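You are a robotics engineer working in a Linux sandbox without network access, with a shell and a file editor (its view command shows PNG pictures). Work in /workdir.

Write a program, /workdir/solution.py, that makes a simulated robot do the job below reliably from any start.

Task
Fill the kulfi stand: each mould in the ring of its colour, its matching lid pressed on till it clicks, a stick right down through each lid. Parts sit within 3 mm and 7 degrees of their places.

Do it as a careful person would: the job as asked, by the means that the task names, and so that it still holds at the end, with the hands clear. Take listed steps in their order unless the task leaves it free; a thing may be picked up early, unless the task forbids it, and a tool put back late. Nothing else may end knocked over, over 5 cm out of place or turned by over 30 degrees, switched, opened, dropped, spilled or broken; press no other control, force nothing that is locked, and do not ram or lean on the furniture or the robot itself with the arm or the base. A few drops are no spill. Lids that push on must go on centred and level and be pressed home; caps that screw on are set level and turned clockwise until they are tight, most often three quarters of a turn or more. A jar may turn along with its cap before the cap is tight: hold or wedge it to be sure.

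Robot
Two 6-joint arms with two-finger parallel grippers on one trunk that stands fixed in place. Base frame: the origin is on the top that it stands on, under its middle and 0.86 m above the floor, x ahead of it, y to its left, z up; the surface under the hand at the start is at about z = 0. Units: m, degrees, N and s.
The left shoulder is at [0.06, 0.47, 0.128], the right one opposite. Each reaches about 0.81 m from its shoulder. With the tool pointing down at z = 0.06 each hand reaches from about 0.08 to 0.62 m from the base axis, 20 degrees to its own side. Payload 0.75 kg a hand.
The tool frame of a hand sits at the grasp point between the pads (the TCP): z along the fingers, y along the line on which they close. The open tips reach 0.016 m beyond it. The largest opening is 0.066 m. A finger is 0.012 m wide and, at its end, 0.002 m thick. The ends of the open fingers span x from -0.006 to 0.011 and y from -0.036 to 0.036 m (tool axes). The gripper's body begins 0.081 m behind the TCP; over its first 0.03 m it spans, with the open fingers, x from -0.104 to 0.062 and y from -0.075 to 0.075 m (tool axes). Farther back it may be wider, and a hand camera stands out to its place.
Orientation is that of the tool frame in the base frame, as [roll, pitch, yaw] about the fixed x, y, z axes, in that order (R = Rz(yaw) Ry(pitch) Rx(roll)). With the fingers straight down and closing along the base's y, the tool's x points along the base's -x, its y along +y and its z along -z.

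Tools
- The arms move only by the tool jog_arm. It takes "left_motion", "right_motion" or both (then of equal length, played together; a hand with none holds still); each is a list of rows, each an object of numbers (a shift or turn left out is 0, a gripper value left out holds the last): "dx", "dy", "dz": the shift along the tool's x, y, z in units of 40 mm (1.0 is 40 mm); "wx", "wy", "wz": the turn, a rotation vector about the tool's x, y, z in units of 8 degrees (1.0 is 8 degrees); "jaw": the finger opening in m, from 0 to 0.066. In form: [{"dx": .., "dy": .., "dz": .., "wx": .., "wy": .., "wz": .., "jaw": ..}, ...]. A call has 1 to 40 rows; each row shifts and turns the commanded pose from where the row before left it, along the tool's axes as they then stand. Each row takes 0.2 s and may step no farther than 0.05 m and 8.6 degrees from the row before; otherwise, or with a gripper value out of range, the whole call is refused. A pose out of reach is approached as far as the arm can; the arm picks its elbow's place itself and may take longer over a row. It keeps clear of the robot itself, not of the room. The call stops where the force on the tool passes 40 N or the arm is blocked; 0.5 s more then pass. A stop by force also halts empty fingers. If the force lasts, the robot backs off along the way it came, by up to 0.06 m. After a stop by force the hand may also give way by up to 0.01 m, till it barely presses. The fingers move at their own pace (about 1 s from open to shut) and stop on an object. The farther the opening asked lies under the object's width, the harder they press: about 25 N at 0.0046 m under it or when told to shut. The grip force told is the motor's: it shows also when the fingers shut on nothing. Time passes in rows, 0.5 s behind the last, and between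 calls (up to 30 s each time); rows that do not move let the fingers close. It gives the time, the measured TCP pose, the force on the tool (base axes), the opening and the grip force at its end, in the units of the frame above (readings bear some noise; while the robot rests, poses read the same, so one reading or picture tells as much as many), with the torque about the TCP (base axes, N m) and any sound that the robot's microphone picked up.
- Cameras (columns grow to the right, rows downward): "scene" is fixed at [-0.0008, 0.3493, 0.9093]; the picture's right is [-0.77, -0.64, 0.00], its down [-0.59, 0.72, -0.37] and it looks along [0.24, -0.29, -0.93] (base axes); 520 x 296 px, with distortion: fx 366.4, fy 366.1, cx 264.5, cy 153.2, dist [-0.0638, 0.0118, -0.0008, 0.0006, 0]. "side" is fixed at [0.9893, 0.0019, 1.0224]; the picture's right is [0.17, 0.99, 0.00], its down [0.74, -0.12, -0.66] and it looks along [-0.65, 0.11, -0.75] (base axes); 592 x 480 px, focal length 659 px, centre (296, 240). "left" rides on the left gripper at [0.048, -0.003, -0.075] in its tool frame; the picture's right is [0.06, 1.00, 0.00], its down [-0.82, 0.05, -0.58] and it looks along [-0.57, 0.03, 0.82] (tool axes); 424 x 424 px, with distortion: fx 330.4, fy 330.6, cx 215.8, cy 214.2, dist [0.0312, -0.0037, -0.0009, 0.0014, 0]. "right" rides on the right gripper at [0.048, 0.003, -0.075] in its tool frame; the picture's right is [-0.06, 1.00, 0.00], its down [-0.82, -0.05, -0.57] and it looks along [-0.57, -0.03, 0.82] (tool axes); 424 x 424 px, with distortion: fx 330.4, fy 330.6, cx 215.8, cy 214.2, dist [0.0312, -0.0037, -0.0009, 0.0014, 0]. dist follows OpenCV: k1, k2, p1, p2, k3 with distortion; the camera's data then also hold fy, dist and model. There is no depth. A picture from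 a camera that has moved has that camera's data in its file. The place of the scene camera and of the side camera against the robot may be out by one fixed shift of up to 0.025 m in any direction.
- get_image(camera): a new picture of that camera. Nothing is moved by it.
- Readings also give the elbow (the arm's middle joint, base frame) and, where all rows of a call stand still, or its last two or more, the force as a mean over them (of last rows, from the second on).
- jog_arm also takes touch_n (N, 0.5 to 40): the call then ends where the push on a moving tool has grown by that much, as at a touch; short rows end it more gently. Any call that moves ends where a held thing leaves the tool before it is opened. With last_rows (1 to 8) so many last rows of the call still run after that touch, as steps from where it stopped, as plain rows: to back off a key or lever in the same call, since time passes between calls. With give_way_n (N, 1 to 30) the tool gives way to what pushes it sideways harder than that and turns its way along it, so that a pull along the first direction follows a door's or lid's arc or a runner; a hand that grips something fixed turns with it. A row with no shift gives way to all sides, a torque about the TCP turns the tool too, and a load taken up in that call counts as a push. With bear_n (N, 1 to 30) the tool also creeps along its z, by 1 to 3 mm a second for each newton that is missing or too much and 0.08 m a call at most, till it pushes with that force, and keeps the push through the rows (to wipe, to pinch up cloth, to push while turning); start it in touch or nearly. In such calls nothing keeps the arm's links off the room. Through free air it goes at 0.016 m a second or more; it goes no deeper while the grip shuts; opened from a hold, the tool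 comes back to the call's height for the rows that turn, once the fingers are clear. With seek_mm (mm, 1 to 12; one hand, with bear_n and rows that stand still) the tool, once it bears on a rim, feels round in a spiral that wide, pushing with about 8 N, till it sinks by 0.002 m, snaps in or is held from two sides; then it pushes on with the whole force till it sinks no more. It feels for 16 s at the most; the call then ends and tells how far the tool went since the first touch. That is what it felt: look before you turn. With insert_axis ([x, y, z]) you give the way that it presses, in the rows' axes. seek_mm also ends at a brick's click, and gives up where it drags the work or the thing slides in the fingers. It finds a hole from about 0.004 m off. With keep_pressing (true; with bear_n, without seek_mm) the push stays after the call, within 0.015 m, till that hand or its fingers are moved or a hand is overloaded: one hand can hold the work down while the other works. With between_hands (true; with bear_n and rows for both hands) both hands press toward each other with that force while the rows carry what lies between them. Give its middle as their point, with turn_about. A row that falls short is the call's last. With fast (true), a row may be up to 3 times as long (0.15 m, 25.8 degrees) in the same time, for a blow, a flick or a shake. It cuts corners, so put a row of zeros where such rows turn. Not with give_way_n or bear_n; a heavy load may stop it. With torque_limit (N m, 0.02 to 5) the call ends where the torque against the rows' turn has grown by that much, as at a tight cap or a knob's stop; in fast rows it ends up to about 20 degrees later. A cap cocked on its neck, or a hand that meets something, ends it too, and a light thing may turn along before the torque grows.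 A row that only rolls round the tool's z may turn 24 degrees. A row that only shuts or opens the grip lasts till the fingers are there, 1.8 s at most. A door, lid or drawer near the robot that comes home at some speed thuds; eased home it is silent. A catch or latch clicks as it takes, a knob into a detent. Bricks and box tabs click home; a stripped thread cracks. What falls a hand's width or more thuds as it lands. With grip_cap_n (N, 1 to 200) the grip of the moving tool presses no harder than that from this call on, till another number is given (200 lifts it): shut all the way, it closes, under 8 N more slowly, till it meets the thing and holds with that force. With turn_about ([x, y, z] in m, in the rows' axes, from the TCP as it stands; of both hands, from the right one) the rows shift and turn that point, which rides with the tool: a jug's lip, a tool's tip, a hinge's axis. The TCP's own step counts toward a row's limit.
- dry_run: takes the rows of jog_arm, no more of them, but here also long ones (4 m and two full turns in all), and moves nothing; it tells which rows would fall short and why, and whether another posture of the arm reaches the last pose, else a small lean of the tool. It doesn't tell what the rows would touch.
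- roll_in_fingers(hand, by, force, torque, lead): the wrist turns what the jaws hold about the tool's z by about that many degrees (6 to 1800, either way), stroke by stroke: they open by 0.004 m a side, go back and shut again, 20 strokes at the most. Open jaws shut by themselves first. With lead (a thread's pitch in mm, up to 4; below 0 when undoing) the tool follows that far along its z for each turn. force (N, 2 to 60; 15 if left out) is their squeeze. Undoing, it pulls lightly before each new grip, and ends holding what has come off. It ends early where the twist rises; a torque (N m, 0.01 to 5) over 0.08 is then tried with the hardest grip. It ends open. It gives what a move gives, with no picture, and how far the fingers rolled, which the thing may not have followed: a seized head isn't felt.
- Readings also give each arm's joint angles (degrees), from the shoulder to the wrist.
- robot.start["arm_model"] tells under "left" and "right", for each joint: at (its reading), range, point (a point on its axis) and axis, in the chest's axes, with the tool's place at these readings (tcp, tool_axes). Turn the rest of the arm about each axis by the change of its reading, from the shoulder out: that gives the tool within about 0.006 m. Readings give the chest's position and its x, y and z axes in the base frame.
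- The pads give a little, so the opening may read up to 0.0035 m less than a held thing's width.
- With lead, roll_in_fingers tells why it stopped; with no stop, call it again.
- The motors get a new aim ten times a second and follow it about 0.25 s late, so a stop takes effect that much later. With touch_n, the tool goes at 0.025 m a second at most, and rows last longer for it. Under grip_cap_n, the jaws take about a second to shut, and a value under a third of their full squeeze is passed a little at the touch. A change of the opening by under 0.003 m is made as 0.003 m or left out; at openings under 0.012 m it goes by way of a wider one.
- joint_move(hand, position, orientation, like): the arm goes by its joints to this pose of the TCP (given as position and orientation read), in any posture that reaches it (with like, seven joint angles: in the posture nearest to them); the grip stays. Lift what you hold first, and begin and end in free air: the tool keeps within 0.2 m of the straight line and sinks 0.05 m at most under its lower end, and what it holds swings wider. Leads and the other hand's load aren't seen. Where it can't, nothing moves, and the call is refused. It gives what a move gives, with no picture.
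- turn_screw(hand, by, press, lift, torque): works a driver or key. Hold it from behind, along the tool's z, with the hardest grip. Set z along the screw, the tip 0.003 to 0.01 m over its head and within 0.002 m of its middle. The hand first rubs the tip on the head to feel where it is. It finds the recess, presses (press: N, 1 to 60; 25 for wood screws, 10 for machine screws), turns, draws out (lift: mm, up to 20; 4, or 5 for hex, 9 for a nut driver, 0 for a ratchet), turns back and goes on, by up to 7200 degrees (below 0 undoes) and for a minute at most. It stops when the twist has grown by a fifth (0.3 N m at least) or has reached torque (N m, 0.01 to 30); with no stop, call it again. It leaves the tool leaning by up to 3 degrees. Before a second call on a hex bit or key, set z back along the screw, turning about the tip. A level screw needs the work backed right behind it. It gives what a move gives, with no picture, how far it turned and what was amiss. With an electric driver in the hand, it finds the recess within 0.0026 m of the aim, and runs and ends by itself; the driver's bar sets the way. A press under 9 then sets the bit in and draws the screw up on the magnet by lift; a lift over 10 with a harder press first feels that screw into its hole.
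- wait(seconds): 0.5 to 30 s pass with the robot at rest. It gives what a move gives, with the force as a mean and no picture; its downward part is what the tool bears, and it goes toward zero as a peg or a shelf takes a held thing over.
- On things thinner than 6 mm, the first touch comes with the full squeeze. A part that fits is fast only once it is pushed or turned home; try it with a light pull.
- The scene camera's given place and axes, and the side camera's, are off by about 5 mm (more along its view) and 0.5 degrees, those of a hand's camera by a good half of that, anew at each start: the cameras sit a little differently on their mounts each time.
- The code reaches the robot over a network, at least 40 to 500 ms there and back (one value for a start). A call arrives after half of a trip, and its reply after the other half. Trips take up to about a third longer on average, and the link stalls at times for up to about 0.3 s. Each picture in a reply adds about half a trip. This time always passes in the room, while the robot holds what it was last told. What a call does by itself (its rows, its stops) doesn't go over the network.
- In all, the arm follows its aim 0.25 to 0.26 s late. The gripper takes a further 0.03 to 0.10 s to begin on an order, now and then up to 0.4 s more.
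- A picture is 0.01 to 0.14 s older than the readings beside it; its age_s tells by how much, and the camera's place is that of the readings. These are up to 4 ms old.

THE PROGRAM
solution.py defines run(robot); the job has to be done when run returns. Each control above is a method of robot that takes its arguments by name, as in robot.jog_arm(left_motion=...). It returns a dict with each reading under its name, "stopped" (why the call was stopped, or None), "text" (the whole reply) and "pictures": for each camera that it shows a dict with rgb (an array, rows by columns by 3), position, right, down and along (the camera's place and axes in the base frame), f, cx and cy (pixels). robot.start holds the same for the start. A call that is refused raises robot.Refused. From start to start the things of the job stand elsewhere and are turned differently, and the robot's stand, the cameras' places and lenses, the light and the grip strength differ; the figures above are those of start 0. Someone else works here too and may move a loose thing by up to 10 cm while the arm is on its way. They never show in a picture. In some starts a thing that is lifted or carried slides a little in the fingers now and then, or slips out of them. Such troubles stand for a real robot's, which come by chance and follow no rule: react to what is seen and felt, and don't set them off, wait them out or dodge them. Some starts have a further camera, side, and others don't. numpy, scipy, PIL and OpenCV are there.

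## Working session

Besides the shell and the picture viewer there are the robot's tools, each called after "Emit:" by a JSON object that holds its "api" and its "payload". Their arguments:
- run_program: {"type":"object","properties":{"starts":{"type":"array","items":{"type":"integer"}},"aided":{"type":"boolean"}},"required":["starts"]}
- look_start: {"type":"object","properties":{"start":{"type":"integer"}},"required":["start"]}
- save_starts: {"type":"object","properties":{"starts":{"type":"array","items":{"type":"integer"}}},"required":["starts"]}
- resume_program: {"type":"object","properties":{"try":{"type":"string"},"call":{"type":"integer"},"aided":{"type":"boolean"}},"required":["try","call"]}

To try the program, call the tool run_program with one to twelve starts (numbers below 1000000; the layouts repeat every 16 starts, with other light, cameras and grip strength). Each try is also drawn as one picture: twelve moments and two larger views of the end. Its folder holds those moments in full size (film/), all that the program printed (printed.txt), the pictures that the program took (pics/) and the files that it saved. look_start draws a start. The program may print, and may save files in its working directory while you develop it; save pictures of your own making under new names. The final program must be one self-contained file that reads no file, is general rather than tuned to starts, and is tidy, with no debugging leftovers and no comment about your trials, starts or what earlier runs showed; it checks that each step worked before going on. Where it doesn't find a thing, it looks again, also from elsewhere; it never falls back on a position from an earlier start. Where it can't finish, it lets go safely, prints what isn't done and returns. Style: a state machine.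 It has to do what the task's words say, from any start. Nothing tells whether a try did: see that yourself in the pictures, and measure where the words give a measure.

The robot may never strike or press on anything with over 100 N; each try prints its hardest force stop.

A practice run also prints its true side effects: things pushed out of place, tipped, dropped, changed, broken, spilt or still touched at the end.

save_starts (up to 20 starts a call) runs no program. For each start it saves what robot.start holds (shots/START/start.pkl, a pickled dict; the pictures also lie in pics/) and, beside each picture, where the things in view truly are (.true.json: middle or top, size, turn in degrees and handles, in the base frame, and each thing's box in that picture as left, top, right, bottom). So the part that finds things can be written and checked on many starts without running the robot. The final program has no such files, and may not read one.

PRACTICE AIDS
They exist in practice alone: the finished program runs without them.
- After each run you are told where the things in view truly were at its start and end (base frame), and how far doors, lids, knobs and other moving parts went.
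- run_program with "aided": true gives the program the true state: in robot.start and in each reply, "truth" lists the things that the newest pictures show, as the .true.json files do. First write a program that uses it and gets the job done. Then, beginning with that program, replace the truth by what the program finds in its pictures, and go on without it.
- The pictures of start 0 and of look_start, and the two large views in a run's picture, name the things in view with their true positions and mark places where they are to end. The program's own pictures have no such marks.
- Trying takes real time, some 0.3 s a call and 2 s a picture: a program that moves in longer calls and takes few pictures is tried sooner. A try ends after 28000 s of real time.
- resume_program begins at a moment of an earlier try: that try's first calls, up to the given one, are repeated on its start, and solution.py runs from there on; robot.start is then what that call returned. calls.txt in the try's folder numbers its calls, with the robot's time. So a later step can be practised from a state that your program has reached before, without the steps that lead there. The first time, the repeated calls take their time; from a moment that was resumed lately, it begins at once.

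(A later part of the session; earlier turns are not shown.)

View /tmp/ends.png

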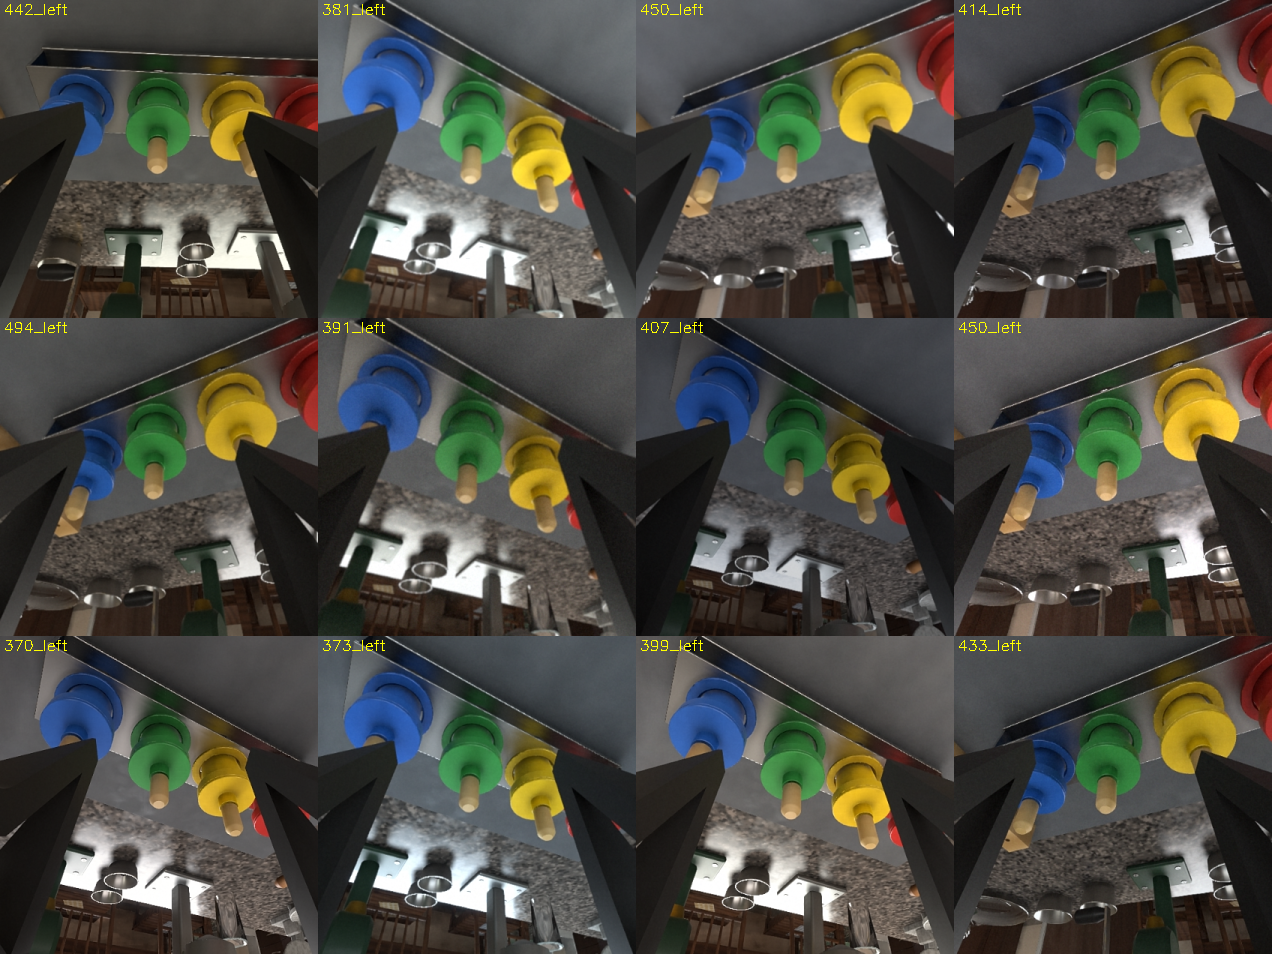

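Emit:
{"api": "run_program", "payload": {"starts": [83448,84570,85691,86813,91139,92263,93386,94510,95616,96738,97865,98991]}}

```text
start 83448: the program ran to its end; ended at 766 s after 424 calls; force stops 0; side effects: none; picture: runs/038_start83448/film.png
truly, at the start (base frame, m): red kulfi mould middle [0.191, 0.151, 0.046], turned 57.0 degrees; kulfi stick middle [0.236, -0.024, 0.062], turned -90.0 degrees; yellow kulfi mould middle [0.115, 0.339, 0.019], turned -22.0 degrees; kulfi stick middle [0.296, -0.024, 0.062], turned -90.0 degrees; green kulfi mould middle [0.203, 0.079, 0.046], turned 76.0 degrees; kulfi stick middle [0.356, -0.024, 0.062], turned -90.0 degrees; blue kulfi mould middle [0.13, 0.248, 0.018], turned -93.0 degrees; kulfi stick middle [0.416, -0.025, 0.062], turned -90.0 degrees; red mould lid middle [0.352, 0.39, 0.02], turned 92.0 degrees; yellow mould lid middle [0.464, 0.075, 0.02], turned -42.0 degrees; green mould lid middle [0.265, 0.415, 0.02], turned -90.0 degrees; blue mould lid middle [0.445, 0.368, 0.02], turned 101.0 degrees; coconut scraper crank middle [0.46, -0.177, 0.11], turned to 0.0 degrees (shut 0.0, open 360.0); grey parts board middle [0.325, 0.2, 0.024], turned -90.0 degrees; kulfi stand middle [0.32, 0.2, 0.032], turned -90.0 degrees; coconut half middle [0.24, -0.24, 0.025], turned -90.0 degrees
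truly, at the end (base frame, m): red kulfi mould middle [0.32, 0.302, 0.055], turned 97.0 degrees; kulfi stick middle [0.321, 0.097, 0.08], turned -81.0 degrees; yellow kulfi mould middle [0.32, 0.234, 0.055], turned 173.0 degrees; kulfi stick middle [0.32, 0.166, 0.08], turned -63.0 degrees; green kulfi mould middle [0.32, 0.165, 0.055], turned 134.0 degrees; kulfi stick middle [0.32, 0.234, 0.08], turned -71.0 degrees; blue kulfi mould middle [0.321, 0.097, 0.055], turned 105.0 degrees; kulfi stick middle [0.32, 0.302, 0.08], turned -120.0 degrees; red mould lid middle [0.32, 0.302, 0.095], turned 59.0 degrees; yellow mould lid middle [0.32, 0.234, 0.095], turned 84.0 degrees; green mould lid middle [0.32, 0.165, 0.095], turned -113.0 degrees; blue mould lid middle [0.321, 0.097, 0.095], turned -100.0 degrees; spice box lid middle [0.3, -0.53, 0.072], turned -90.0 degrees; rolling pin middle [0.35, 0.535, 0.019], turned -90.0 degrees; round spice box middle [0.3, -0.53, 0.028], turned -90.0 degrees; peanut meal bowl middle [0.2, -0.34, 0.019], turned -90.0 degrees
truly, parts that move: coconut scraper crank turns from 0 (shut) to 360 (open) degrees: 0 at the start, 0 to 0 on the way, 0 at the end; lime press lever turns from 0 (shut) to 100 (open) degrees: 100 at the start, 100 to 100 on the way, 100 at the end; coffee mill crank turns from 0 (shut) to 360 (open) degrees: 0 at the start, 0 to 0 on the way, 0 at the end
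grip: the green mould is no longer there
The stand is filled.

start 84570: the program ran to its end; ended at 595 s after 371 calls; force stops 0; side effects: none; picture: runs/038_start84570/film.png
truly, at the start (base frame, m): red kulfi mould middle [0.184, 0.225, 0.046], turned 84.0 degrees; kulfi stick middle [0.236, 0.076, 0.062], turned -90.0 degrees; yellow kulfi mould middle [0.193, 0.44, 0.046], turned -180.0 degrees; kulfi stick middle [0.296, 0.076, 0.062], turned -90.0 degrees; green kulfi mould middle [0.223, 0.13, 0.046], turned -90.0 degrees; kulfi stick middle [0.356, 0.076, 0.062], turned -90.0 degrees; blue kulfi mould middle [0.187, 0.323, 0.046], turned -67.0 degrees; kulfi stick middle [0.416, 0.075, 0.062], turned -90.0 degrees; red mould lid middle [0.355, 0.515, 0.02], turned -90.0 degrees; yellow mould lid middle [0.441, 0.147, 0.02], turned 65.0 degrees; green mould lid middle [0.265, 0.515, 0.02], turned -90.0 degrees; blue mould lid middle [0.437, 0.469, 0.02], turned 36.0 degrees; spice box lid middle [0.3, -0.43, 0.072], turned -90.0 degrees; kulfi stand middle [0.32, 0.3, 0.032], turned -90.0 degrees; round spice box middle [0.3, -0.43, 0.028], turned -90.0 degrees; grey parts board middle [0.325, 0.3, 0.024], turned -90.0 degrees
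truly, at the end (base frame, m): red kulfi mould middle [0.321, 0.402, 0.055], turned 129.0 degrees; kulfi stick middle [0.32, 0.198, 0.08], turned -72.0 degrees; yellow kulfi mould middle [0.32, 0.335, 0.055], turned -93.0 degrees; kulfi stick middle [0.32, 0.266, 0.08], turned -71.0 degrees; green kulfi mould middle [0.32, 0.266, 0.055], turned -88.0 degrees; kulfi stick middle [0.32, 0.335, 0.08], turned -73.0 degrees; blue kulfi mould middle [0.32, 0.198, 0.055], turned -82.0 degrees; kulfi stick middle [0.321, 0.402, 0.08], turned -16.0 degrees; red mould lid middle [0.321, 0.402, 0.095], turned -112.0 degrees; yellow mould lid middle [0.32, 0.335, 0.095], turned 86.0 degrees; green mould lid middle [0.32, 0.266, 0.095], turned -145.0 degrees; blue mould lid middle [0.32, 0.198, 0.095], turned -168.0 degrees; spice box lid middle [0.3, -0.43, 0.072], turned -90.0 degrees; round spice box middle [0.3, -0.43, 0.028], turned -90.0 degrees; kulfi stand middle [0.32, 0.3, 0.032], turned -90.0 degrees; rolling pin middle [0.35, 0.635, 0.019], turned -90.0 degrees
truly, parts that move: lime press lever turns from 0 (shut) to 100 (open) degrees: 100 at the start, 100 to 100 on the way, 100 at the end; coffee mill crank turns from 0 (shut) to 360 (open) degrees: 0 at the start, 0 to 0 on the way, 0 at the end; coconut scraper crank turns from 0 (shut) to 360 (open) degrees: 0 at the start, 0 to 0 on the way, 0 at the end
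The stand is filled.

start 85691: the program ran to its end; ended at 625 s after 350 calls; force stops 0; side effects: none; picture: runs/038_start85691/film.png
truly, at the start (base frame, m): red kulfi mould middle [0.216, 0.135, 0.046], turned -19.0 degrees; kulfi stick middle [0.236, -0.024, 0.062], turned -90.0 degrees; yellow kulfi mould middle [0.181, 0.324, 0.046], turned 107.0 degrees; kulfi stick middle [0.296, -0.024, 0.062], turned -90.0 degrees; green kulfi mould middle [0.235, 0.065, 0.046], turned 150.0 degrees; kulfi stick middle [0.356, -0.024, 0.062], turned -90.0 degrees; blue kulfi mould middle [0.241, 0.219, 0.046], turned 2.0 degrees; kulfi stick middle [0.416, -0.025, 0.062], turned -90.0 degrees; red mould lid middle [0.358, 0.45, 0.02], turned 174.0 degrees; yellow mould lid middle [0.479, 0.041, 0.019], turned -31.0 degrees; green mould lid middle [0.265, 0.415, 0.02], turned -90.0 degrees; blue mould lid middle [0.487, 0.381, 0.017], turned -88.0 degrees; coconut scraper crank middle [0.46, -0.177, 0.11], turned to 0.0 degrees (shut 0.0, open 360.0); kulfi stand middle [0.32, 0.2, 0.032], turned -90.0 degrees; coconut half middle [0.24, -0.24, 0.025], turned -90.0 degrees; grey parts board middle [0.325, 0.2, 0.024], turned -90.0 degrees
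truly, at the end (base frame, m): red kulfi mould middle [0.32, 0.302, 0.055], turned 17.0 degrees; kulfi stick middle [0.32, 0.097, 0.08], turned -82.0 degrees; yellow kulfi mould middle [0.32, 0.234, 0.055], turned 92.0 degrees; kulfi stick middle [0.32, 0.166, 0.08], turned -73.0 degrees; green kulfi mould middle [0.321, 0.166, 0.055], turned 140.0 degrees; kulfi stick middle [0.32, 0.234, 0.08], turned -69.0 degrees; blue kulfi mould middle [0.321, 0.097, 0.055], turned -24.0 degrees; kulfi stick middle [0.32, 0.302, 0.08], turned -127.0 degrees; red mould lid middle [0.32, 0.302, 0.095], turned 149.0 degrees; yellow mould lid middle [0.32, 0.234, 0.095], turned 120.0 degrees; green mould lid middle [0.321, 0.166, 0.095], turned -115.0 degrees; blue mould lid middle [0.321, 0.097, 0.095], turned -37.0 degrees; spice box lid middle [0.3, -0.53, 0.072], turned -90.0 degrees; round spice box middle [0.3, -0.53, 0.028], turned -90.0 degrees; rolling pin middle [0.35, 0.535, 0.019], turned -90.0 degrees; peanut meal bowl middle [0.2, -0.34, 0.019], turned -90.0 degrees
truly, parts that move: coconut scraper crank turns from 0 (shut) to 360 (open) degrees: 0 at the start, 0 to 0 on the way, 0 at the end; lime press lever turns from 0 (shut) to 100 (open) degrees: 100 at the start, 100 to 100 on the way, 100 at the end; coffee mill crank turns from 0 (shut) to 360 (open) degrees: 0 at the start, 0 to 0 on the way, 0 at the end
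The stand is filled.

start 86813: the program ran to its end; ended at 629 s after 384 calls; force stops 0; side effects: none; picture: runs/038_start86813/film.png
truly, at the start (base frame, m): red kulfi mould middle [0.22, 0.155, 0.046], turned -90.0 degrees; kulfi stick middle [0.236, -0.024, 0.062], turned -90.0 degrees; yellow kulfi mould middle [0.183, 0.385, 0.046], turned 65.0 degrees; kulfi stick middle [0.296, -0.024, 0.062], turned -90.0 degrees; green kulfi mould middle [0.245, 0.026, 0.046], turned 2.0 degrees; kulfi stick middle [0.356, -0.024, 0.062], turned -90.0 degrees; blue kulfi mould middle [0.137, 0.272, 0.018], turned -94.0 degrees; kulfi stick middle [0.416, -0.024, 0.062], turned -90.0 degrees; red mould lid middle [0.36, 0.447, 0.02], turned -176.0 degrees; yellow mould lid middle [0.492, 0.13, 0.016], turned -116.0 degrees; green mould lid middle [0.265, 0.415, 0.02], turned -90.0 degrees; blue mould lid middle [0.453, 0.283, 0.02], turned -176.0 degrees; spice box lid middle [0.3, -0.53, 0.072], turned -90.0 degrees; round spice box middle [0.3, -0.53, 0.028], turned -90.0 degrees; peanut meal bowl middle [0.2, -0.34, 0.019], turned -90.0 degrees; coconut scraper crank middle [0.46, -0.177, 0.11], turned to 0.0 degrees (shut 0.0, open 360.0)
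truly, at the end (base frame, m): red kulfi mould middle [0.32, 0.301, 0.055], turned -55.0 degrees; kulfi stick middle [0.32, 0.097, 0.08], turned -78.0 degrees; yellow kulfi mould middle [0.32, 0.234, 0.055], turned 42.0 degrees; kulfi stick middle [0.32, 0.166, 0.08], turned -81.0 degrees; green kulfi mould middle [0.32, 0.166, 0.055], turned 38.0 degrees; kulfi stick middle [0.32, 0.234, 0.08], turned -65.0 degrees; blue kulfi mould middle [0.32, 0.097, 0.055], turned 91.0 degrees; kulfi stick middle [0.32, 0.301, 0.08], turned -119.0 degrees; red mould lid middle [0.32, 0.301, 0.095], turned 158.0 degrees; yellow mould lid middle [0.32, 0.234, 0.095], turned 21.0 degrees; green mould lid middle [0.32, 0.166, 0.095], turned -110.0 degrees; blue mould lid middle [0.32, 0.097, 0.095], turned -9.0 degrees; spice box lid middle [0.3, -0.53, 0.072], turned -90.0 degrees; rolling pin middle [0.35, 0.535, 0.019], turned -90.0 degrees; round spice box middle [0.3, -0.53, 0.028], turned -90.0 degrees; peanut meal bowl middle [0.2, -0.34, 0.019], turned -90.0 degrees
truly, parts that move: coconut scraper crank turns from 0 (shut) to 360 (open) degrees: 0 at the start, 0 to 0 on the way, 0 at the end; lime press lever turns from 0 (shut) to 100 (open) degrees: 100 at the start, 100 to 100 on the way, 100 at the end; coffee mill crank turns from 0 (shut) to 360 (open) degrees: 0 at the start, 0 to 0 on the way, 0 at the end
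The stand is filled.

start 91139: the program ran to its end; ended at 653 s after 385 calls; force stops 0; side effects: none; picture: runs/038_start91139/film.png
truly, at the start (base frame, m): red kulfi mould middle [0.209, 0.131, 0.046], turned -54.0 degrees; kulfi stick middle [0.236, -0.024, 0.062], turned -90.0 degrees; yellow kulfi mould middle [0.126, 0.294, 0.019], turned 60.0 degrees; kulfi stick middle [0.296, -0.024, 0.062], turned -90.0 degrees; green kulfi mould middle [0.177, 0.008, 0.046], turned 102.0 degrees; kulfi stick middle [0.356, -0.024, 0.062], turned -90.0 degrees; blue kulfi mould middle [0.138, 0.222, 0.019], turned 91.0 degrees; kulfi stick middle [0.416, -0.025, 0.062], turned -90.0 degrees; red mould lid middle [0.375, 0.424, 0.02], turned 70.0 degrees; yellow mould lid middle [0.438, 0.041, 0.02], turned -117.0 degrees; green mould lid middle [0.265, 0.415, 0.02], turned -90.0 degrees; blue mould lid middle [0.461, 0.327, 0.02], turned 70.0 degrees; coconut scraper crank middle [0.46, -0.177, 0.11], turned to 0.0 degrees (shut 0.0, open 360.0); grey parts board middle [0.325, 0.2, 0.024], turned -90.0 degrees; coconut half middle [0.24, -0.24, 0.025], turned -90.0 degrees; kulfi stand middle [0.32, 0.2, 0.032], turned -90.0 degrees
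truly, at the end (base frame, m): red kulfi mould middle [0.32, 0.301, 0.055], turned -18.0 degrees; kulfi stick middle [0.321, 0.098, 0.08], turned -81.0 degrees; yellow kulfi mould middle [0.32, 0.234, 0.055], turned -158.0 degrees; kulfi stick middle [0.32, 0.165, 0.08], turned -86.0 degrees; green kulfi mould middle [0.32, 0.165, 0.055], turned 115.0 degrees; kulfi stick middle [0.32, 0.235, 0.08], turned -76.0 degrees; blue kulfi mould middle [0.321, 0.098, 0.055], turned -83.0 degrees; kulfi stick middle [0.32, 0.301, 0.08], turned -126.0 degrees; red mould lid middle [0.32, 0.301, 0.095], turned 45.0 degrees; yellow mould lid middle [0.32, 0.234, 0.095], turned -112.0 degrees; green mould lid middle [0.32, 0.165, 0.095], turned -111.0 degrees; blue mould lid middle [0.321, 0.098, 0.095], turned -81.0 degrees; spice box lid middle [0.3, -0.53, 0.072], turned -90.0 degrees; rolling pin middle [0.35, 0.535, 0.019], turned -90.0 degrees; round spice box middle [0.3, -0.53, 0.028], turned -90.0 degrees; peanut meal bowl middle [0.2, -0.34, 0.019], turned -90.0 degrees
truly, parts that move: coconut scraper crank turns from 0 (shut) to 360 (open) degrees: 0 at the start, 0 to 0 on the way, 0 at the end; lime press lever turns from 0 (shut) to 100 (open) degrees: 100 at the start, 100 to 100 on the way, 100 at the end; coffee mill crank turns from 0 (shut) to 360 (open) degrees: 0 at the start, 0 to 0 on the way, 0 at the end
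set_down: the yellow lid does not go down
The stand is filled.

start 92263: the program ran to its end; ended at 821 s after 434 calls; force stops 0; side effects: none; picture: runs/038_start92263/film.png
truly, at the start (base frame, m): red kulfi mould middle [0.12, 0.07, 0.018], turned 85.0 degrees; kulfi stick middle [0.236, -0.074, 0.062], turned -90.0 degrees; yellow kulfi mould middle [0.12, 0.344, 0.018], turned 83.0 degrees; kulfi stick middle [0.296, -0.074, 0.062], turned -90.0 degrees; green kulfi mould middle [0.188, -0.046, 0.046], turned 9.0 degrees; kulfi stick middle [0.356, -0.074, 0.062], turned -90.0 degrees; blue kulfi mould middle [0.208, 0.219, 0.046], turned -147.0 degrees; kulfi stick middle [0.416, -0.075, 0.062], turned -90.0 degrees; red mould lid middle [0.355, 0.365, 0.02], turned -90.0 degrees; yellow mould lid middle [0.45, 0.038, 0.02], turned -159.0 degrees; green mould lid middle [0.265, 0.365, 0.02], turned -90.0 degrees; blue mould lid middle [0.438, 0.268, 0.02], turned -172.0 degrees; kulfi stand middle [0.32, 0.15, 0.032], turned -90.0 degrees; grey parts board middle [0.325, 0.15, 0.024], turned -90.0 degrees; coconut scraper crank middle [0.46, -0.227, 0.11], turned to 0.0 degrees (shut 0.0, open 360.0); rolling pin middle [0.35, 0.485, 0.019], turned -90.0 degrees
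truly, at the end (base frame, m): red kulfi mould middle [0.32, 0.252, 0.055], turned -124.0 degrees; kulfi stick middle [0.32, 0.047, 0.08], turned -83.0 degrees; yellow kulfi mould middle [0.321, 0.184, 0.055], turned 151.0 degrees; kulfi stick middle [0.32, 0.116, 0.08], turned -85.0 degrees; green kulfi mould middle [0.32, 0.116, 0.055], turned 8.0 degrees; kulfi stick middle [0.321, 0.184, 0.08], turned 70.0 degrees; blue kulfi mould middle [0.321, 0.048, 0.055], turned -142.0 degrees; kulfi stick middle [0.32, 0.251, 0.08], turned 39.0 degrees; red mould lid middle [0.32, 0.252, 0.095], turned -123.0 degrees; yellow mould lid middle [0.321, 0.184, 0.095], turned -22.0 degrees; green mould lid middle [0.32, 0.116, 0.095], turned -130.0 degrees; blue mould lid middle [0.321, 0.048, 0.095], turned 84.0 degrees; spice box lid middle [0.3, -0.58, 0.072], turned -90.0 degrees; rolling pin middle [0.35, 0.485, 0.019], turned -90.0 degrees; round spice box middle [0.3, -0.58, 0.028], turned -90.0 degrees; peanut meal bowl middle [0.2, -0.39, 0.019], turned -90.0 degrees
truly, parts that move: coconut scraper crank turns from 0 (shut) to 360 (open) degrees: 0 at the start, 0 to 0 on the way, 0 at the end; lime press lever turns from 0 (shut) to 100 (open) degrees: 100 at the start, 100 to 100 on the way, 100 at the end; coffee mill crank turns from 0 (shut) to 360 (open) degrees: 0 at the start, 0 to 0 on the way, 0 at the end
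The stand is filled.

start 93386: the program ran to its end; ended at 635 s after 393 calls; force stops 0; side effects: none; picture: runs/038_start93386/film.png
truly, at the start (base frame, m): red kulfi mould middle [0.184, 0.225, 0.046], turned 84.0 degrees; kulfi stick middle [0.236, 0.076, 0.062], turned -90.0 degrees; yellow kulfi mould middle [0.193, 0.44, 0.046], turned -180.0 degrees; kulfi stick middle [0.296, 0.076, 0.062], turned -90.0 degrees; green kulfi mould middle [0.223, 0.13, 0.046], turned -90.0 degrees; kulfi stick middle [0.356, 0.076, 0.062], turned -90.0 degrees; blue kulfi mould middle [0.187, 0.323, 0.046], turned -67.0 degrees; kulfi stick middle [0.416, 0.075, 0.062], turned -90.0 degrees; red mould lid middle [0.355, 0.515, 0.02], turned -90.0 degrees; yellow mould lid middle [0.441, 0.147, 0.02], turned 65.0 degrees; green mould lid middle [0.265, 0.515, 0.02], turned -90.0 degrees; blue mould lid middle [0.437, 0.469, 0.02], turned 36.0 degrees; spice box lid middle [0.3, -0.43, 0.072], turned -90.0 degrees; round spice box middle [0.3, -0.43, 0.028], turned -90.0 degrees; kulfi stand middle [0.32, 0.3, 0.032], turned -90.0 degrees; sev plate middle [0.675, -0.42, 0.009], turned -90.0 degrees
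truly, at the end (base frame, m): red kulfi mould middle [0.32, 0.401, 0.055], turned 134.0 degrees; kulfi stick middle [0.32, 0.197, 0.08], turned -69.0 degrees; yellow kulfi mould middle [0.32, 0.333, 0.055], turned -87.0 degrees; kulfi stick middle [0.319, 0.266, 0.08], turned -69.0 degrees; green kulfi mould middle [0.32, 0.266, 0.055], turned -90.0 degrees; kulfi stick middle [0.32, 0.333, 0.08], turned -73.0 degrees; blue kulfi mould middle [0.32, 0.197, 0.055], turned -81.0 degrees; kulfi stick middle [0.321, 0.401, 0.08], turned -17.0 degrees; red mould lid middle [0.32, 0.401, 0.095], turned -109.0 degrees; yellow mould lid middle [0.32, 0.333, 0.095], turned 87.0 degrees; green mould lid middle [0.32, 0.266, 0.095], turned -156.0 degrees; blue mould lid middle [0.32, 0.197, 0.095], turned -30.0 degrees; spice box lid middle [0.3, -0.43, 0.072], turned -90.0 degrees; round spice box middle [0.3, -0.43, 0.028], turned -90.0 degrees; kulfi stand middle [0.32, 0.3, 0.032], turned -90.0 degrees; rolling pin middle [0.35, 0.635, 0.019], turned -90.0 degrees
truly, parts that move: lime press lever turns from 0 (shut) to 100 (open) degrees: 100 at the start, 100 to 100 on the way, 100 at the end; coffee mill crank turns from 0 (shut) to 360 (open) degrees: 0 at the start, 0 to 0 on the way, 0 at the end; coconut scraper crank turns from 0 (shut) to 360 (open) degrees: 0 at the start, 0 to 0 on the way, 0 at the end
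The stand is filled.

start 94510: the program ran to its end; ended at 576 s after 354 calls; force stops 0; side effects: none; picture: runs/038_start94510/film.png
truly, at the start (base frame, m): red kulfi mould middle [0.178, 0.089, 0.046], turned 85.0 degrees; kulfi stick middle [0.236, -0.075, 0.062], turned -90.0 degrees; yellow kulfi mould middle [0.138, 0.281, 0.019], turned 87.0 degrees; kulfi stick middle [0.296, -0.074, 0.062], turned -90.0 degrees; green kulfi mould middle [0.22, 0.015, 0.046], turned -90.0 degrees; kulfi stick middle [0.356, -0.074, 0.062], turned -90.0 degrees; blue kulfi mould middle [0.237, 0.203, 0.046], turned 115.0 degrees; kulfi stick middle [0.416, -0.074, 0.062], turned -90.0 degrees; red mould lid middle [0.355, 0.365, 0.02], turned -90.0 degrees; yellow mould lid middle [0.479, 0.07, 0.019], turned -51.0 degrees; green mould lid middle [0.265, 0.365, 0.02], turned -90.0 degrees; blue mould lid middle [0.431, 0.335, 0.02], turned -161.0 degrees; coconut scraper crank middle [0.46, -0.227, 0.11], turned to 0.0 degrees (shut 0.0, open 360.0); kulfi stand middle [0.32, 0.15, 0.032], turned -90.0 degrees; grey parts board middle [0.325, 0.15, 0.024], turned -90.0 degrees; coffee mill crank middle [0.58, -0.01, 0.114], turned to 0.0 degrees (shut 0.0, open 360.0)
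truly, at the end (base frame, m): red kulfi mould middle [0.32, 0.251, 0.055], turned 121.0 degrees; kulfi stick middle [0.319, 0.047, 0.08], turned -75.0 degrees; yellow kulfi mould middle [0.32, 0.184, 0.055], turned -124.0 degrees; kulfi stick middle [0.32, 0.115, 0.08], turned -88.0 degrees; green kulfi mould middle [0.32, 0.115, 0.055], turned -67.0 degrees; kulfi stick middle [0.32, 0.184, 0.08], turned 71.0 degrees; blue kulfi mould middle [0.32, 0.047, 0.055], turned 96.0 degrees; kulfi stick middle [0.32, 0.251, 0.08], turned -120.0 degrees; red mould lid middle [0.32, 0.251, 0.095], turned -98.0 degrees; yellow mould lid middle [0.32, 0.184, 0.095], turned 67.0 degrees; green mould lid middle [0.32, 0.115, 0.095], turned -126.0 degrees; blue mould lid middle [0.32, 0.047, 0.095], turned -37.0 degrees; spice box lid middle [0.3, -0.58, 0.072], turned -90.0 degrees; rolling pin middle [0.35, 0.485, 0.019], turned -90.0 degrees; round spice box middle [0.3, -0.58, 0.028], turned -90.0 degrees; peanut meal bowl middle [0.2, -0.39, 0.019], turned -90.0 degrees
truly, parts that move: coconut scraper crank turns from 0 (shut) to 360 (open) degrees: 0 at the start, 0 to 0 on the way, 0 at the end; coffee mill crank turns from 0 (shut) to 360 (open) degrees: 0 at the start, 0 to 0 on the way, 0 at the end; lime press lever turns from 0 (shut) to 100 (open) degrees: 100 at the start, 100 to 100 on the way, 100 at the end
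The stand is filled.

start 95616: the program ran to its end; ended at 751 s after 456 calls; force stops 0; side effects: none; picture: runs/038_start95616/film.png
truly, at the start (base frame, m): red kulfi mould middle [0.213, 0.127, 0.046], turned -23.0 degrees; kulfi stick middle [0.236, -0.025, 0.062], turned -90.0 degrees; yellow kulfi mould middle [0.133, 0.318, 0.018], turned -113.0 degrees; kulfi stick middle [0.296, -0.024, 0.062], turned -90.0 degrees; green kulfi mould middle [0.22, 0.065, 0.046], turned -90.0 degrees; kulfi stick middle [0.356, -0.024, 0.062], turned -90.0 degrees; blue kulfi mould middle [0.184, 0.227, 0.046], turned 148.0 degrees; kulfi stick middle [0.416, -0.024, 0.062], turned -90.0 degrees; red mould lid middle [0.38, 0.39, 0.02], turned 38.0 degrees; yellow mould lid middle [0.481, 0.098, 0.018], turned -116.0 degrees; green mould lid middle [0.265, 0.415, 0.02], turned -90.0 degrees; blue mould lid middle [0.396, 0.267, 0.02], turned -85.0 degrees; coconut scraper crank middle [0.46, -0.177, 0.11], turned to 0.0 degrees (shut 0.0, open 360.0); grey parts board middle [0.325, 0.2, 0.024], turned -90.0 degrees; kulfi stand middle [0.32, 0.2, 0.032], turned -90.0 degrees; coconut half middle [0.24, -0.24, 0.025], turned -90.0 degrees
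truly, at the end (base frame, m): red kulfi mould middle [0.32, 0.301, 0.055], turned 15.0 degrees; kulfi stick middle [0.321, 0.097, 0.08], turned -84.0 degrees; yellow kulfi mould middle [0.32, 0.234, 0.055], turned 38.0 degrees; kulfi stick middle [0.321, 0.166, 0.08], turned -76.0 degrees; green kulfi mould middle [0.32, 0.166, 0.055], turned -64.0 degrees; kulfi stick middle [0.32, 0.234, 0.08], turned -73.0 degrees; blue kulfi mould middle [0.321, 0.098, 0.055], turned 145.0 degrees; kulfi stick middle [0.32, 0.301, 0.08], turned 35.0 degrees; red mould lid middle [0.32, 0.301, 0.095], turned 9.0 degrees; yellow mould lid middle [0.32, 0.234, 0.095], turned 19.0 degrees; green mould lid middle [0.32, 0.166, 0.095], turned -128.0 degrees; blue mould lid middle [0.321, 0.098, 0.095], turned 16.0 degrees; spice box lid middle [0.3, -0.53, 0.072], turned -90.0 degrees; round spice box middle [0.3, -0.53, 0.028], turned -90.0 degrees; rolling pin middle [0.35, 0.535, 0.019], turned -90.0 degrees; peanut meal bowl middle [0.2, -0.34, 0.019], turned -90.0 degrees
truly, parts that move: coconut scraper crank turns from 0 (shut) to 360 (open) degrees: 0 at the start, 0 to 0 on the way, 0 at the end; lime press lever turns from 0 (shut) to 100 (open) degrees: 100 at the start, 100 to 100 on the way, 100 at the end; coffee mill crank turns from 0 (shut) to 360 (open) degrees: 0 at the start, 0 to 0 on the way, 0 at the end
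The stand is filled.

start 96738: the program ran to its end; ended at 682 s after 372 calls; force stops 0; side effects: none; picture: runs/038_start96738/film.png
truly, at the start (base frame, m): red kulfi mould middle [0.22, 0.155, 0.046], turned -90.0 degrees; kulfi stick middle [0.236, -0.024, 0.062], turned -90.0 degrees; yellow kulfi mould middle [0.18, 0.388, 0.046], turned 50.0 degrees; kulfi stick middle [0.296, -0.024, 0.062], turned -90.0 degrees; green kulfi mould middle [0.138, 0.059, 0.018], turned -66.0 degrees; kulfi stick middle [0.356, -0.024, 0.062], turned -90.0 degrees; blue kulfi mould middle [0.179, 0.234, 0.046], turned 127.0 degrees; kulfi stick middle [0.416, -0.024, 0.062], turned -90.0 degrees; red mould lid middle [0.355, 0.415, 0.02], turned -90.0 degrees; yellow mould lid middle [0.467, 0.111, 0.02], turned 76.0 degrees; green mould lid middle [0.265, 0.415, 0.02], turned -90.0 degrees; blue mould lid middle [0.461, 0.334, 0.02], turned -113.0 degrees; coconut scraper crank middle [0.46, -0.177, 0.11], turned to 0.0 degrees (shut 0.0, open 360.0); grey parts board middle [0.325, 0.2, 0.024], turned -90.0 degrees; kulfi stand middle [0.32, 0.2, 0.032], turned -90.0 degrees; coconut half middle [0.24, -0.24, 0.025], turned -90.0 degrees
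truly, at the end (base frame, m): red kulfi mould middle [0.32, 0.301, 0.055], turned -61.0 degrees; kulfi stick middle [0.32, 0.097, 0.08], turned -68.0 degrees; yellow kulfi mould middle [0.32, 0.234, 0.055], turned 151.0 degrees; kulfi stick middle [0.32, 0.166, 0.08], turned -88.0 degrees; green kulfi mould middle [0.32, 0.165, 0.055], turned 150.0 degrees; kulfi stick middle [0.32, 0.234, 0.08], turned -73.0 degrees; blue kulfi mould middle [0.32, 0.097, 0.055], turned 137.0 degrees; kulfi stick middle [0.32, 0.301, 0.08], turned -127.0 degrees; red mould lid middle [0.32, 0.301, 0.095], turned -104.0 degrees; yellow mould lid middle [0.32, 0.234, 0.095], turned 171.0 degrees; green mould lid middle [0.32, 0.165, 0.095], turned -144.0 degrees; blue mould lid middle [0.32, 0.097, 0.095], turned 48.0 degrees; spice box lid middle [0.3, -0.53, 0.072], turned -90.0 degrees; rolling pin middle [0.35, 0.535, 0.019], turned -90.0 degrees; round spice box middle [0.3, -0.53, 0.028], turned -90.0 degrees; peanut meal bowl middle [0.2, -0.34, 0.019], turned -90.0 degrees
truly, parts that move: coconut scraper crank turns from 0 (shut) to 360 (open) degrees: 0 at the start, 0 to 0 on the way, 0 at the end; lime press lever turns from 0 (shut) to 100 (open) degrees: 100 at the start, 100 to 100 on the way, 100 at the end; coffee mill crank turns from 0 (shut) to 360 (open) degrees: 0 at the start, 0 to 0 on the way, 0 at the end
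The stand is filled.

start 97865: the program ran to its end; ended at 665 s after 366 calls; force stops 0; side effects: none; picture: runs/038_start97865/film.png
truly, at the start (base frame, m): red kulfi mould middle [0.135, 0.209, 0.019], turned -94.0 degrees; kulfi stick middle [0.236, 0.026, 0.062], turned -90.0 degrees; yellow kulfi mould middle [0.195, 0.359, 0.046], turned -122.0 degrees; kulfi stick middle [0.296, 0.026, 0.062], turned -90.0 degrees; green kulfi mould middle [0.217, 0.093, 0.046], turned 125.0 degrees; kulfi stick middle [0.356, 0.026, 0.062], turned -90.0 degrees; blue kulfi mould middle [0.18, 0.278, 0.046], turned -173.0 degrees; kulfi stick middle [0.416, 0.025, 0.062], turned -90.0 degrees; red mould lid middle [0.367, 0.45, 0.02], turned 178.0 degrees; yellow mould lid middle [0.432, 0.173, 0.02], turned 26.0 degrees; green mould lid middle [0.265, 0.465, 0.02], turned -90.0 degrees; blue mould lid middle [0.48, 0.318, 0.018], turned 119.0 degrees; spice box lid middle [0.3, -0.48, 0.072], turned -90.0 degrees; round spice box middle [0.3, -0.48, 0.028], turned -90.0 degrees; peanut meal bowl middle [0.2, -0.29, 0.019], turned -90.0 degrees; kulfi stand middle [0.32, 0.25, 0.032], turned -90.0 degrees
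truly, at the end (base frame, m): red kulfi mould middle [0.32, 0.352, 0.055], turned -52.0 degrees; kulfi stick middle [0.319, 0.148, 0.08], turned -77.0 degrees; yellow kulfi mould middle [0.32, 0.283, 0.055], turned -107.0 degrees; kulfi stick middle [0.319, 0.215, 0.08], turned -81.0 degrees; green kulfi mould middle [0.319, 0.215, 0.055], turned 160.0 degrees; kulfi stick middle [0.32, 0.283, 0.08], turned -72.0 degrees; blue kulfi mould middle [0.319, 0.148, 0.055], turned -174.0 degrees; kulfi stick middle [0.32, 0.352, 0.08], turned -45.0 degrees; red mould lid middle [0.32, 0.352, 0.095], turned 162.0 degrees; yellow mould lid middle [0.32, 0.283, 0.095], turned 158.0 degrees; green mould lid middle [0.319, 0.215, 0.095], turned -158.0 degrees; blue mould lid middle [0.319, 0.148, 0.095], turned -98.0 degrees; spice box lid middle [0.3, -0.48, 0.072], turned -90.0 degrees; round spice box middle [0.3, -0.48, 0.028], turned -90.0 degrees; rolling pin middle [0.35, 0.585, 0.019], turned -90.0 degrees; kulfi stand middle [0.32, 0.25, 0.032], turned -90.0 degrees
truly, parts that move: lime press lever turns from 0 (shut) to 100 (open) degrees: 100 at the start, 100 to 100 on the way, 100 at the end; coconut scraper crank turns from 0 (shut) to 360 (open) degrees: 0 at the start, 0 to 0 on the way, 0 at the end; coffee mill crank turns from 0 (shut) to 360 (open) degrees: 0 at the start, 0 to 0 on the way, 0 at the end
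The stand is filled.

start 98991: the program ran to its end; ended at 769 s after 367 calls; force stops 0; side effects: none; picture: runs/038_start98991/film.png
truly, at the start (base frame, m): red kulfi mould middle [0.22, 0.155, 0.046], turned -90.0 degrees; kulfi stick middle [0.236, -0.024, 0.062], turned -90.0 degrees; yellow kulfi mould middle [0.188, 0.341, 0.046], turned -137.0 degrees; kulfi stick middle [0.296, -0.024, 0.062], turned -90.0 degrees; green kulfi mould middle [0.181, 0.056, 0.046], turned 46.0 degrees; kulfi stick middle [0.356, -0.024, 0.062], turned -90.0 degrees; blue kulfi mould middle [0.136, 0.244, 0.019], turned 80.0 degrees; kulfi stick middle [0.416, -0.024, 0.062], turned -90.0 degrees; red mould lid middle [0.37, 0.397, 0.02], turned 165.0 degrees; yellow mould lid middle [0.491, 0.055, 0.016], turned -95.0 degrees; green mould lid middle [0.265, 0.415, 0.02], turned -90.0 degrees; blue mould lid middle [0.44, 0.309, 0.02], turned -128.0 degrees; coconut scraper crank middle [0.46, -0.177, 0.11], turned to 0.0 degrees (shut 0.0, open 360.0); grey parts board middle [0.325, 0.2, 0.024], turned -90.0 degrees; kulfi stand middle [0.32, 0.2, 0.032], turned -90.0 degrees; coconut half middle [0.24, -0.24, 0.025], turned -90.0 degrees
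truly, at the end (base frame, m): red kulfi mould middle [0.321, 0.301, 0.055], turned -57.0 degrees; kulfi stick middle [0.321, 0.097, 0.08], turned -81.0 degrees; yellow kulfi mould middle [0.321, 0.234, 0.055], turned -158.0 degrees; kulfi stick middle [0.32, 0.165, 0.08], turned -67.0 degrees; green kulfi mould middle [0.32, 0.165, 0.055], turned 52.0 degrees; kulfi stick middle [0.321, 0.234, 0.08], turned -78.0 degrees; blue kulfi mould middle [0.321, 0.098, 0.055], turned -131.0 degrees; kulfi stick middle [0.321, 0.301, 0.08], turned -129.0 degrees; red mould lid middle [0.321, 0.301, 0.095], turned 148.0 degrees; yellow mould lid middle [0.321, 0.234, 0.095], turned 73.0 degrees; green mould lid middle [0.32, 0.165, 0.095], turned -125.0 degrees; blue mould lid middle [0.321, 0.098, 0.095], turned -119.0 degrees; spice box lid middle [0.3, -0.53, 0.072], turned -90.0 degrees; round spice box middle [0.3, -0.53, 0.028], turned -90.0 degrees; rolling pin middle [0.35, 0.535, 0.019], turned -90.0 degrees; peanut meal bowl middle [0.2, -0.34, 0.019], turned -90.0 degrees
truly, parts that move: coconut scraper crank turns from 0 (shut) to 360 (open) degrees: 0 at the start, 0 to 0 on the way, 0 at the end; lime press lever turns from 0 (shut) to 100 (open) degrees: 100 at the start, 100 to 100 on the way, 100 at the end; coffee mill crank turns from 0 (shut) to 360 (open) degrees: 0 at the start, 0 to 0 on the way, 0 at the end
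The stand is filled.
```

```bash
cd /workdir && md5sum solution.py /tmp/final_037.py runs/037_start70009/solution.py runs/038_start98991/solution.py; grep -H -v "The stand is filled" runs/03[78]_start*/printed.txt | cut -c1-150; grep -l "The stand is filled" runs/03[78]_start*/printed.txt | wc -l; tail -5 solution.py
```

```text
7ea0fa2b6d628f6886d08041e54e77e8  solution.py
7ea0fa2b6d628f6886d08041e54e77e8  /tmp/final_037.py
7ea0fa2b6d628f6886d08041e54e77e8  runs/037_start70009/solution.py
7ea0fa2b6d628f6886d08041e54e77e8  runs/038_start98991/solution.py
runs/037_start70009/printed.txt:grip: the yellow lid is no longer there
runs/037_start72254/printed.txt:enter: the yellow mould has turned in the fingers
runs/037_start72254/printed.txt:enter: stopped in row 3 (left hand): the force on the tool changed by as much as was asked; the commanded pose now lie
runs/037_start73375/printed.txt:grip: the yellow mould is no longer there
runs/037_start73375/printed.txt:enter: the blue lid has turned in the fingers
runs/037_start73375/printed.txt:enter: the blue lid has turned in the fingers
runs/037_start77843/printed.txt:grip: the yellow lid is no longer there
runs/038_start83448/printed.txt:grip: the green mould is no longer there
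runs/038_start91139/printed.txt:set_down: the yellow lid does not go down
24
    raise Setback("the stand was not found")


def run(robot):
    Job(robot).run()
```

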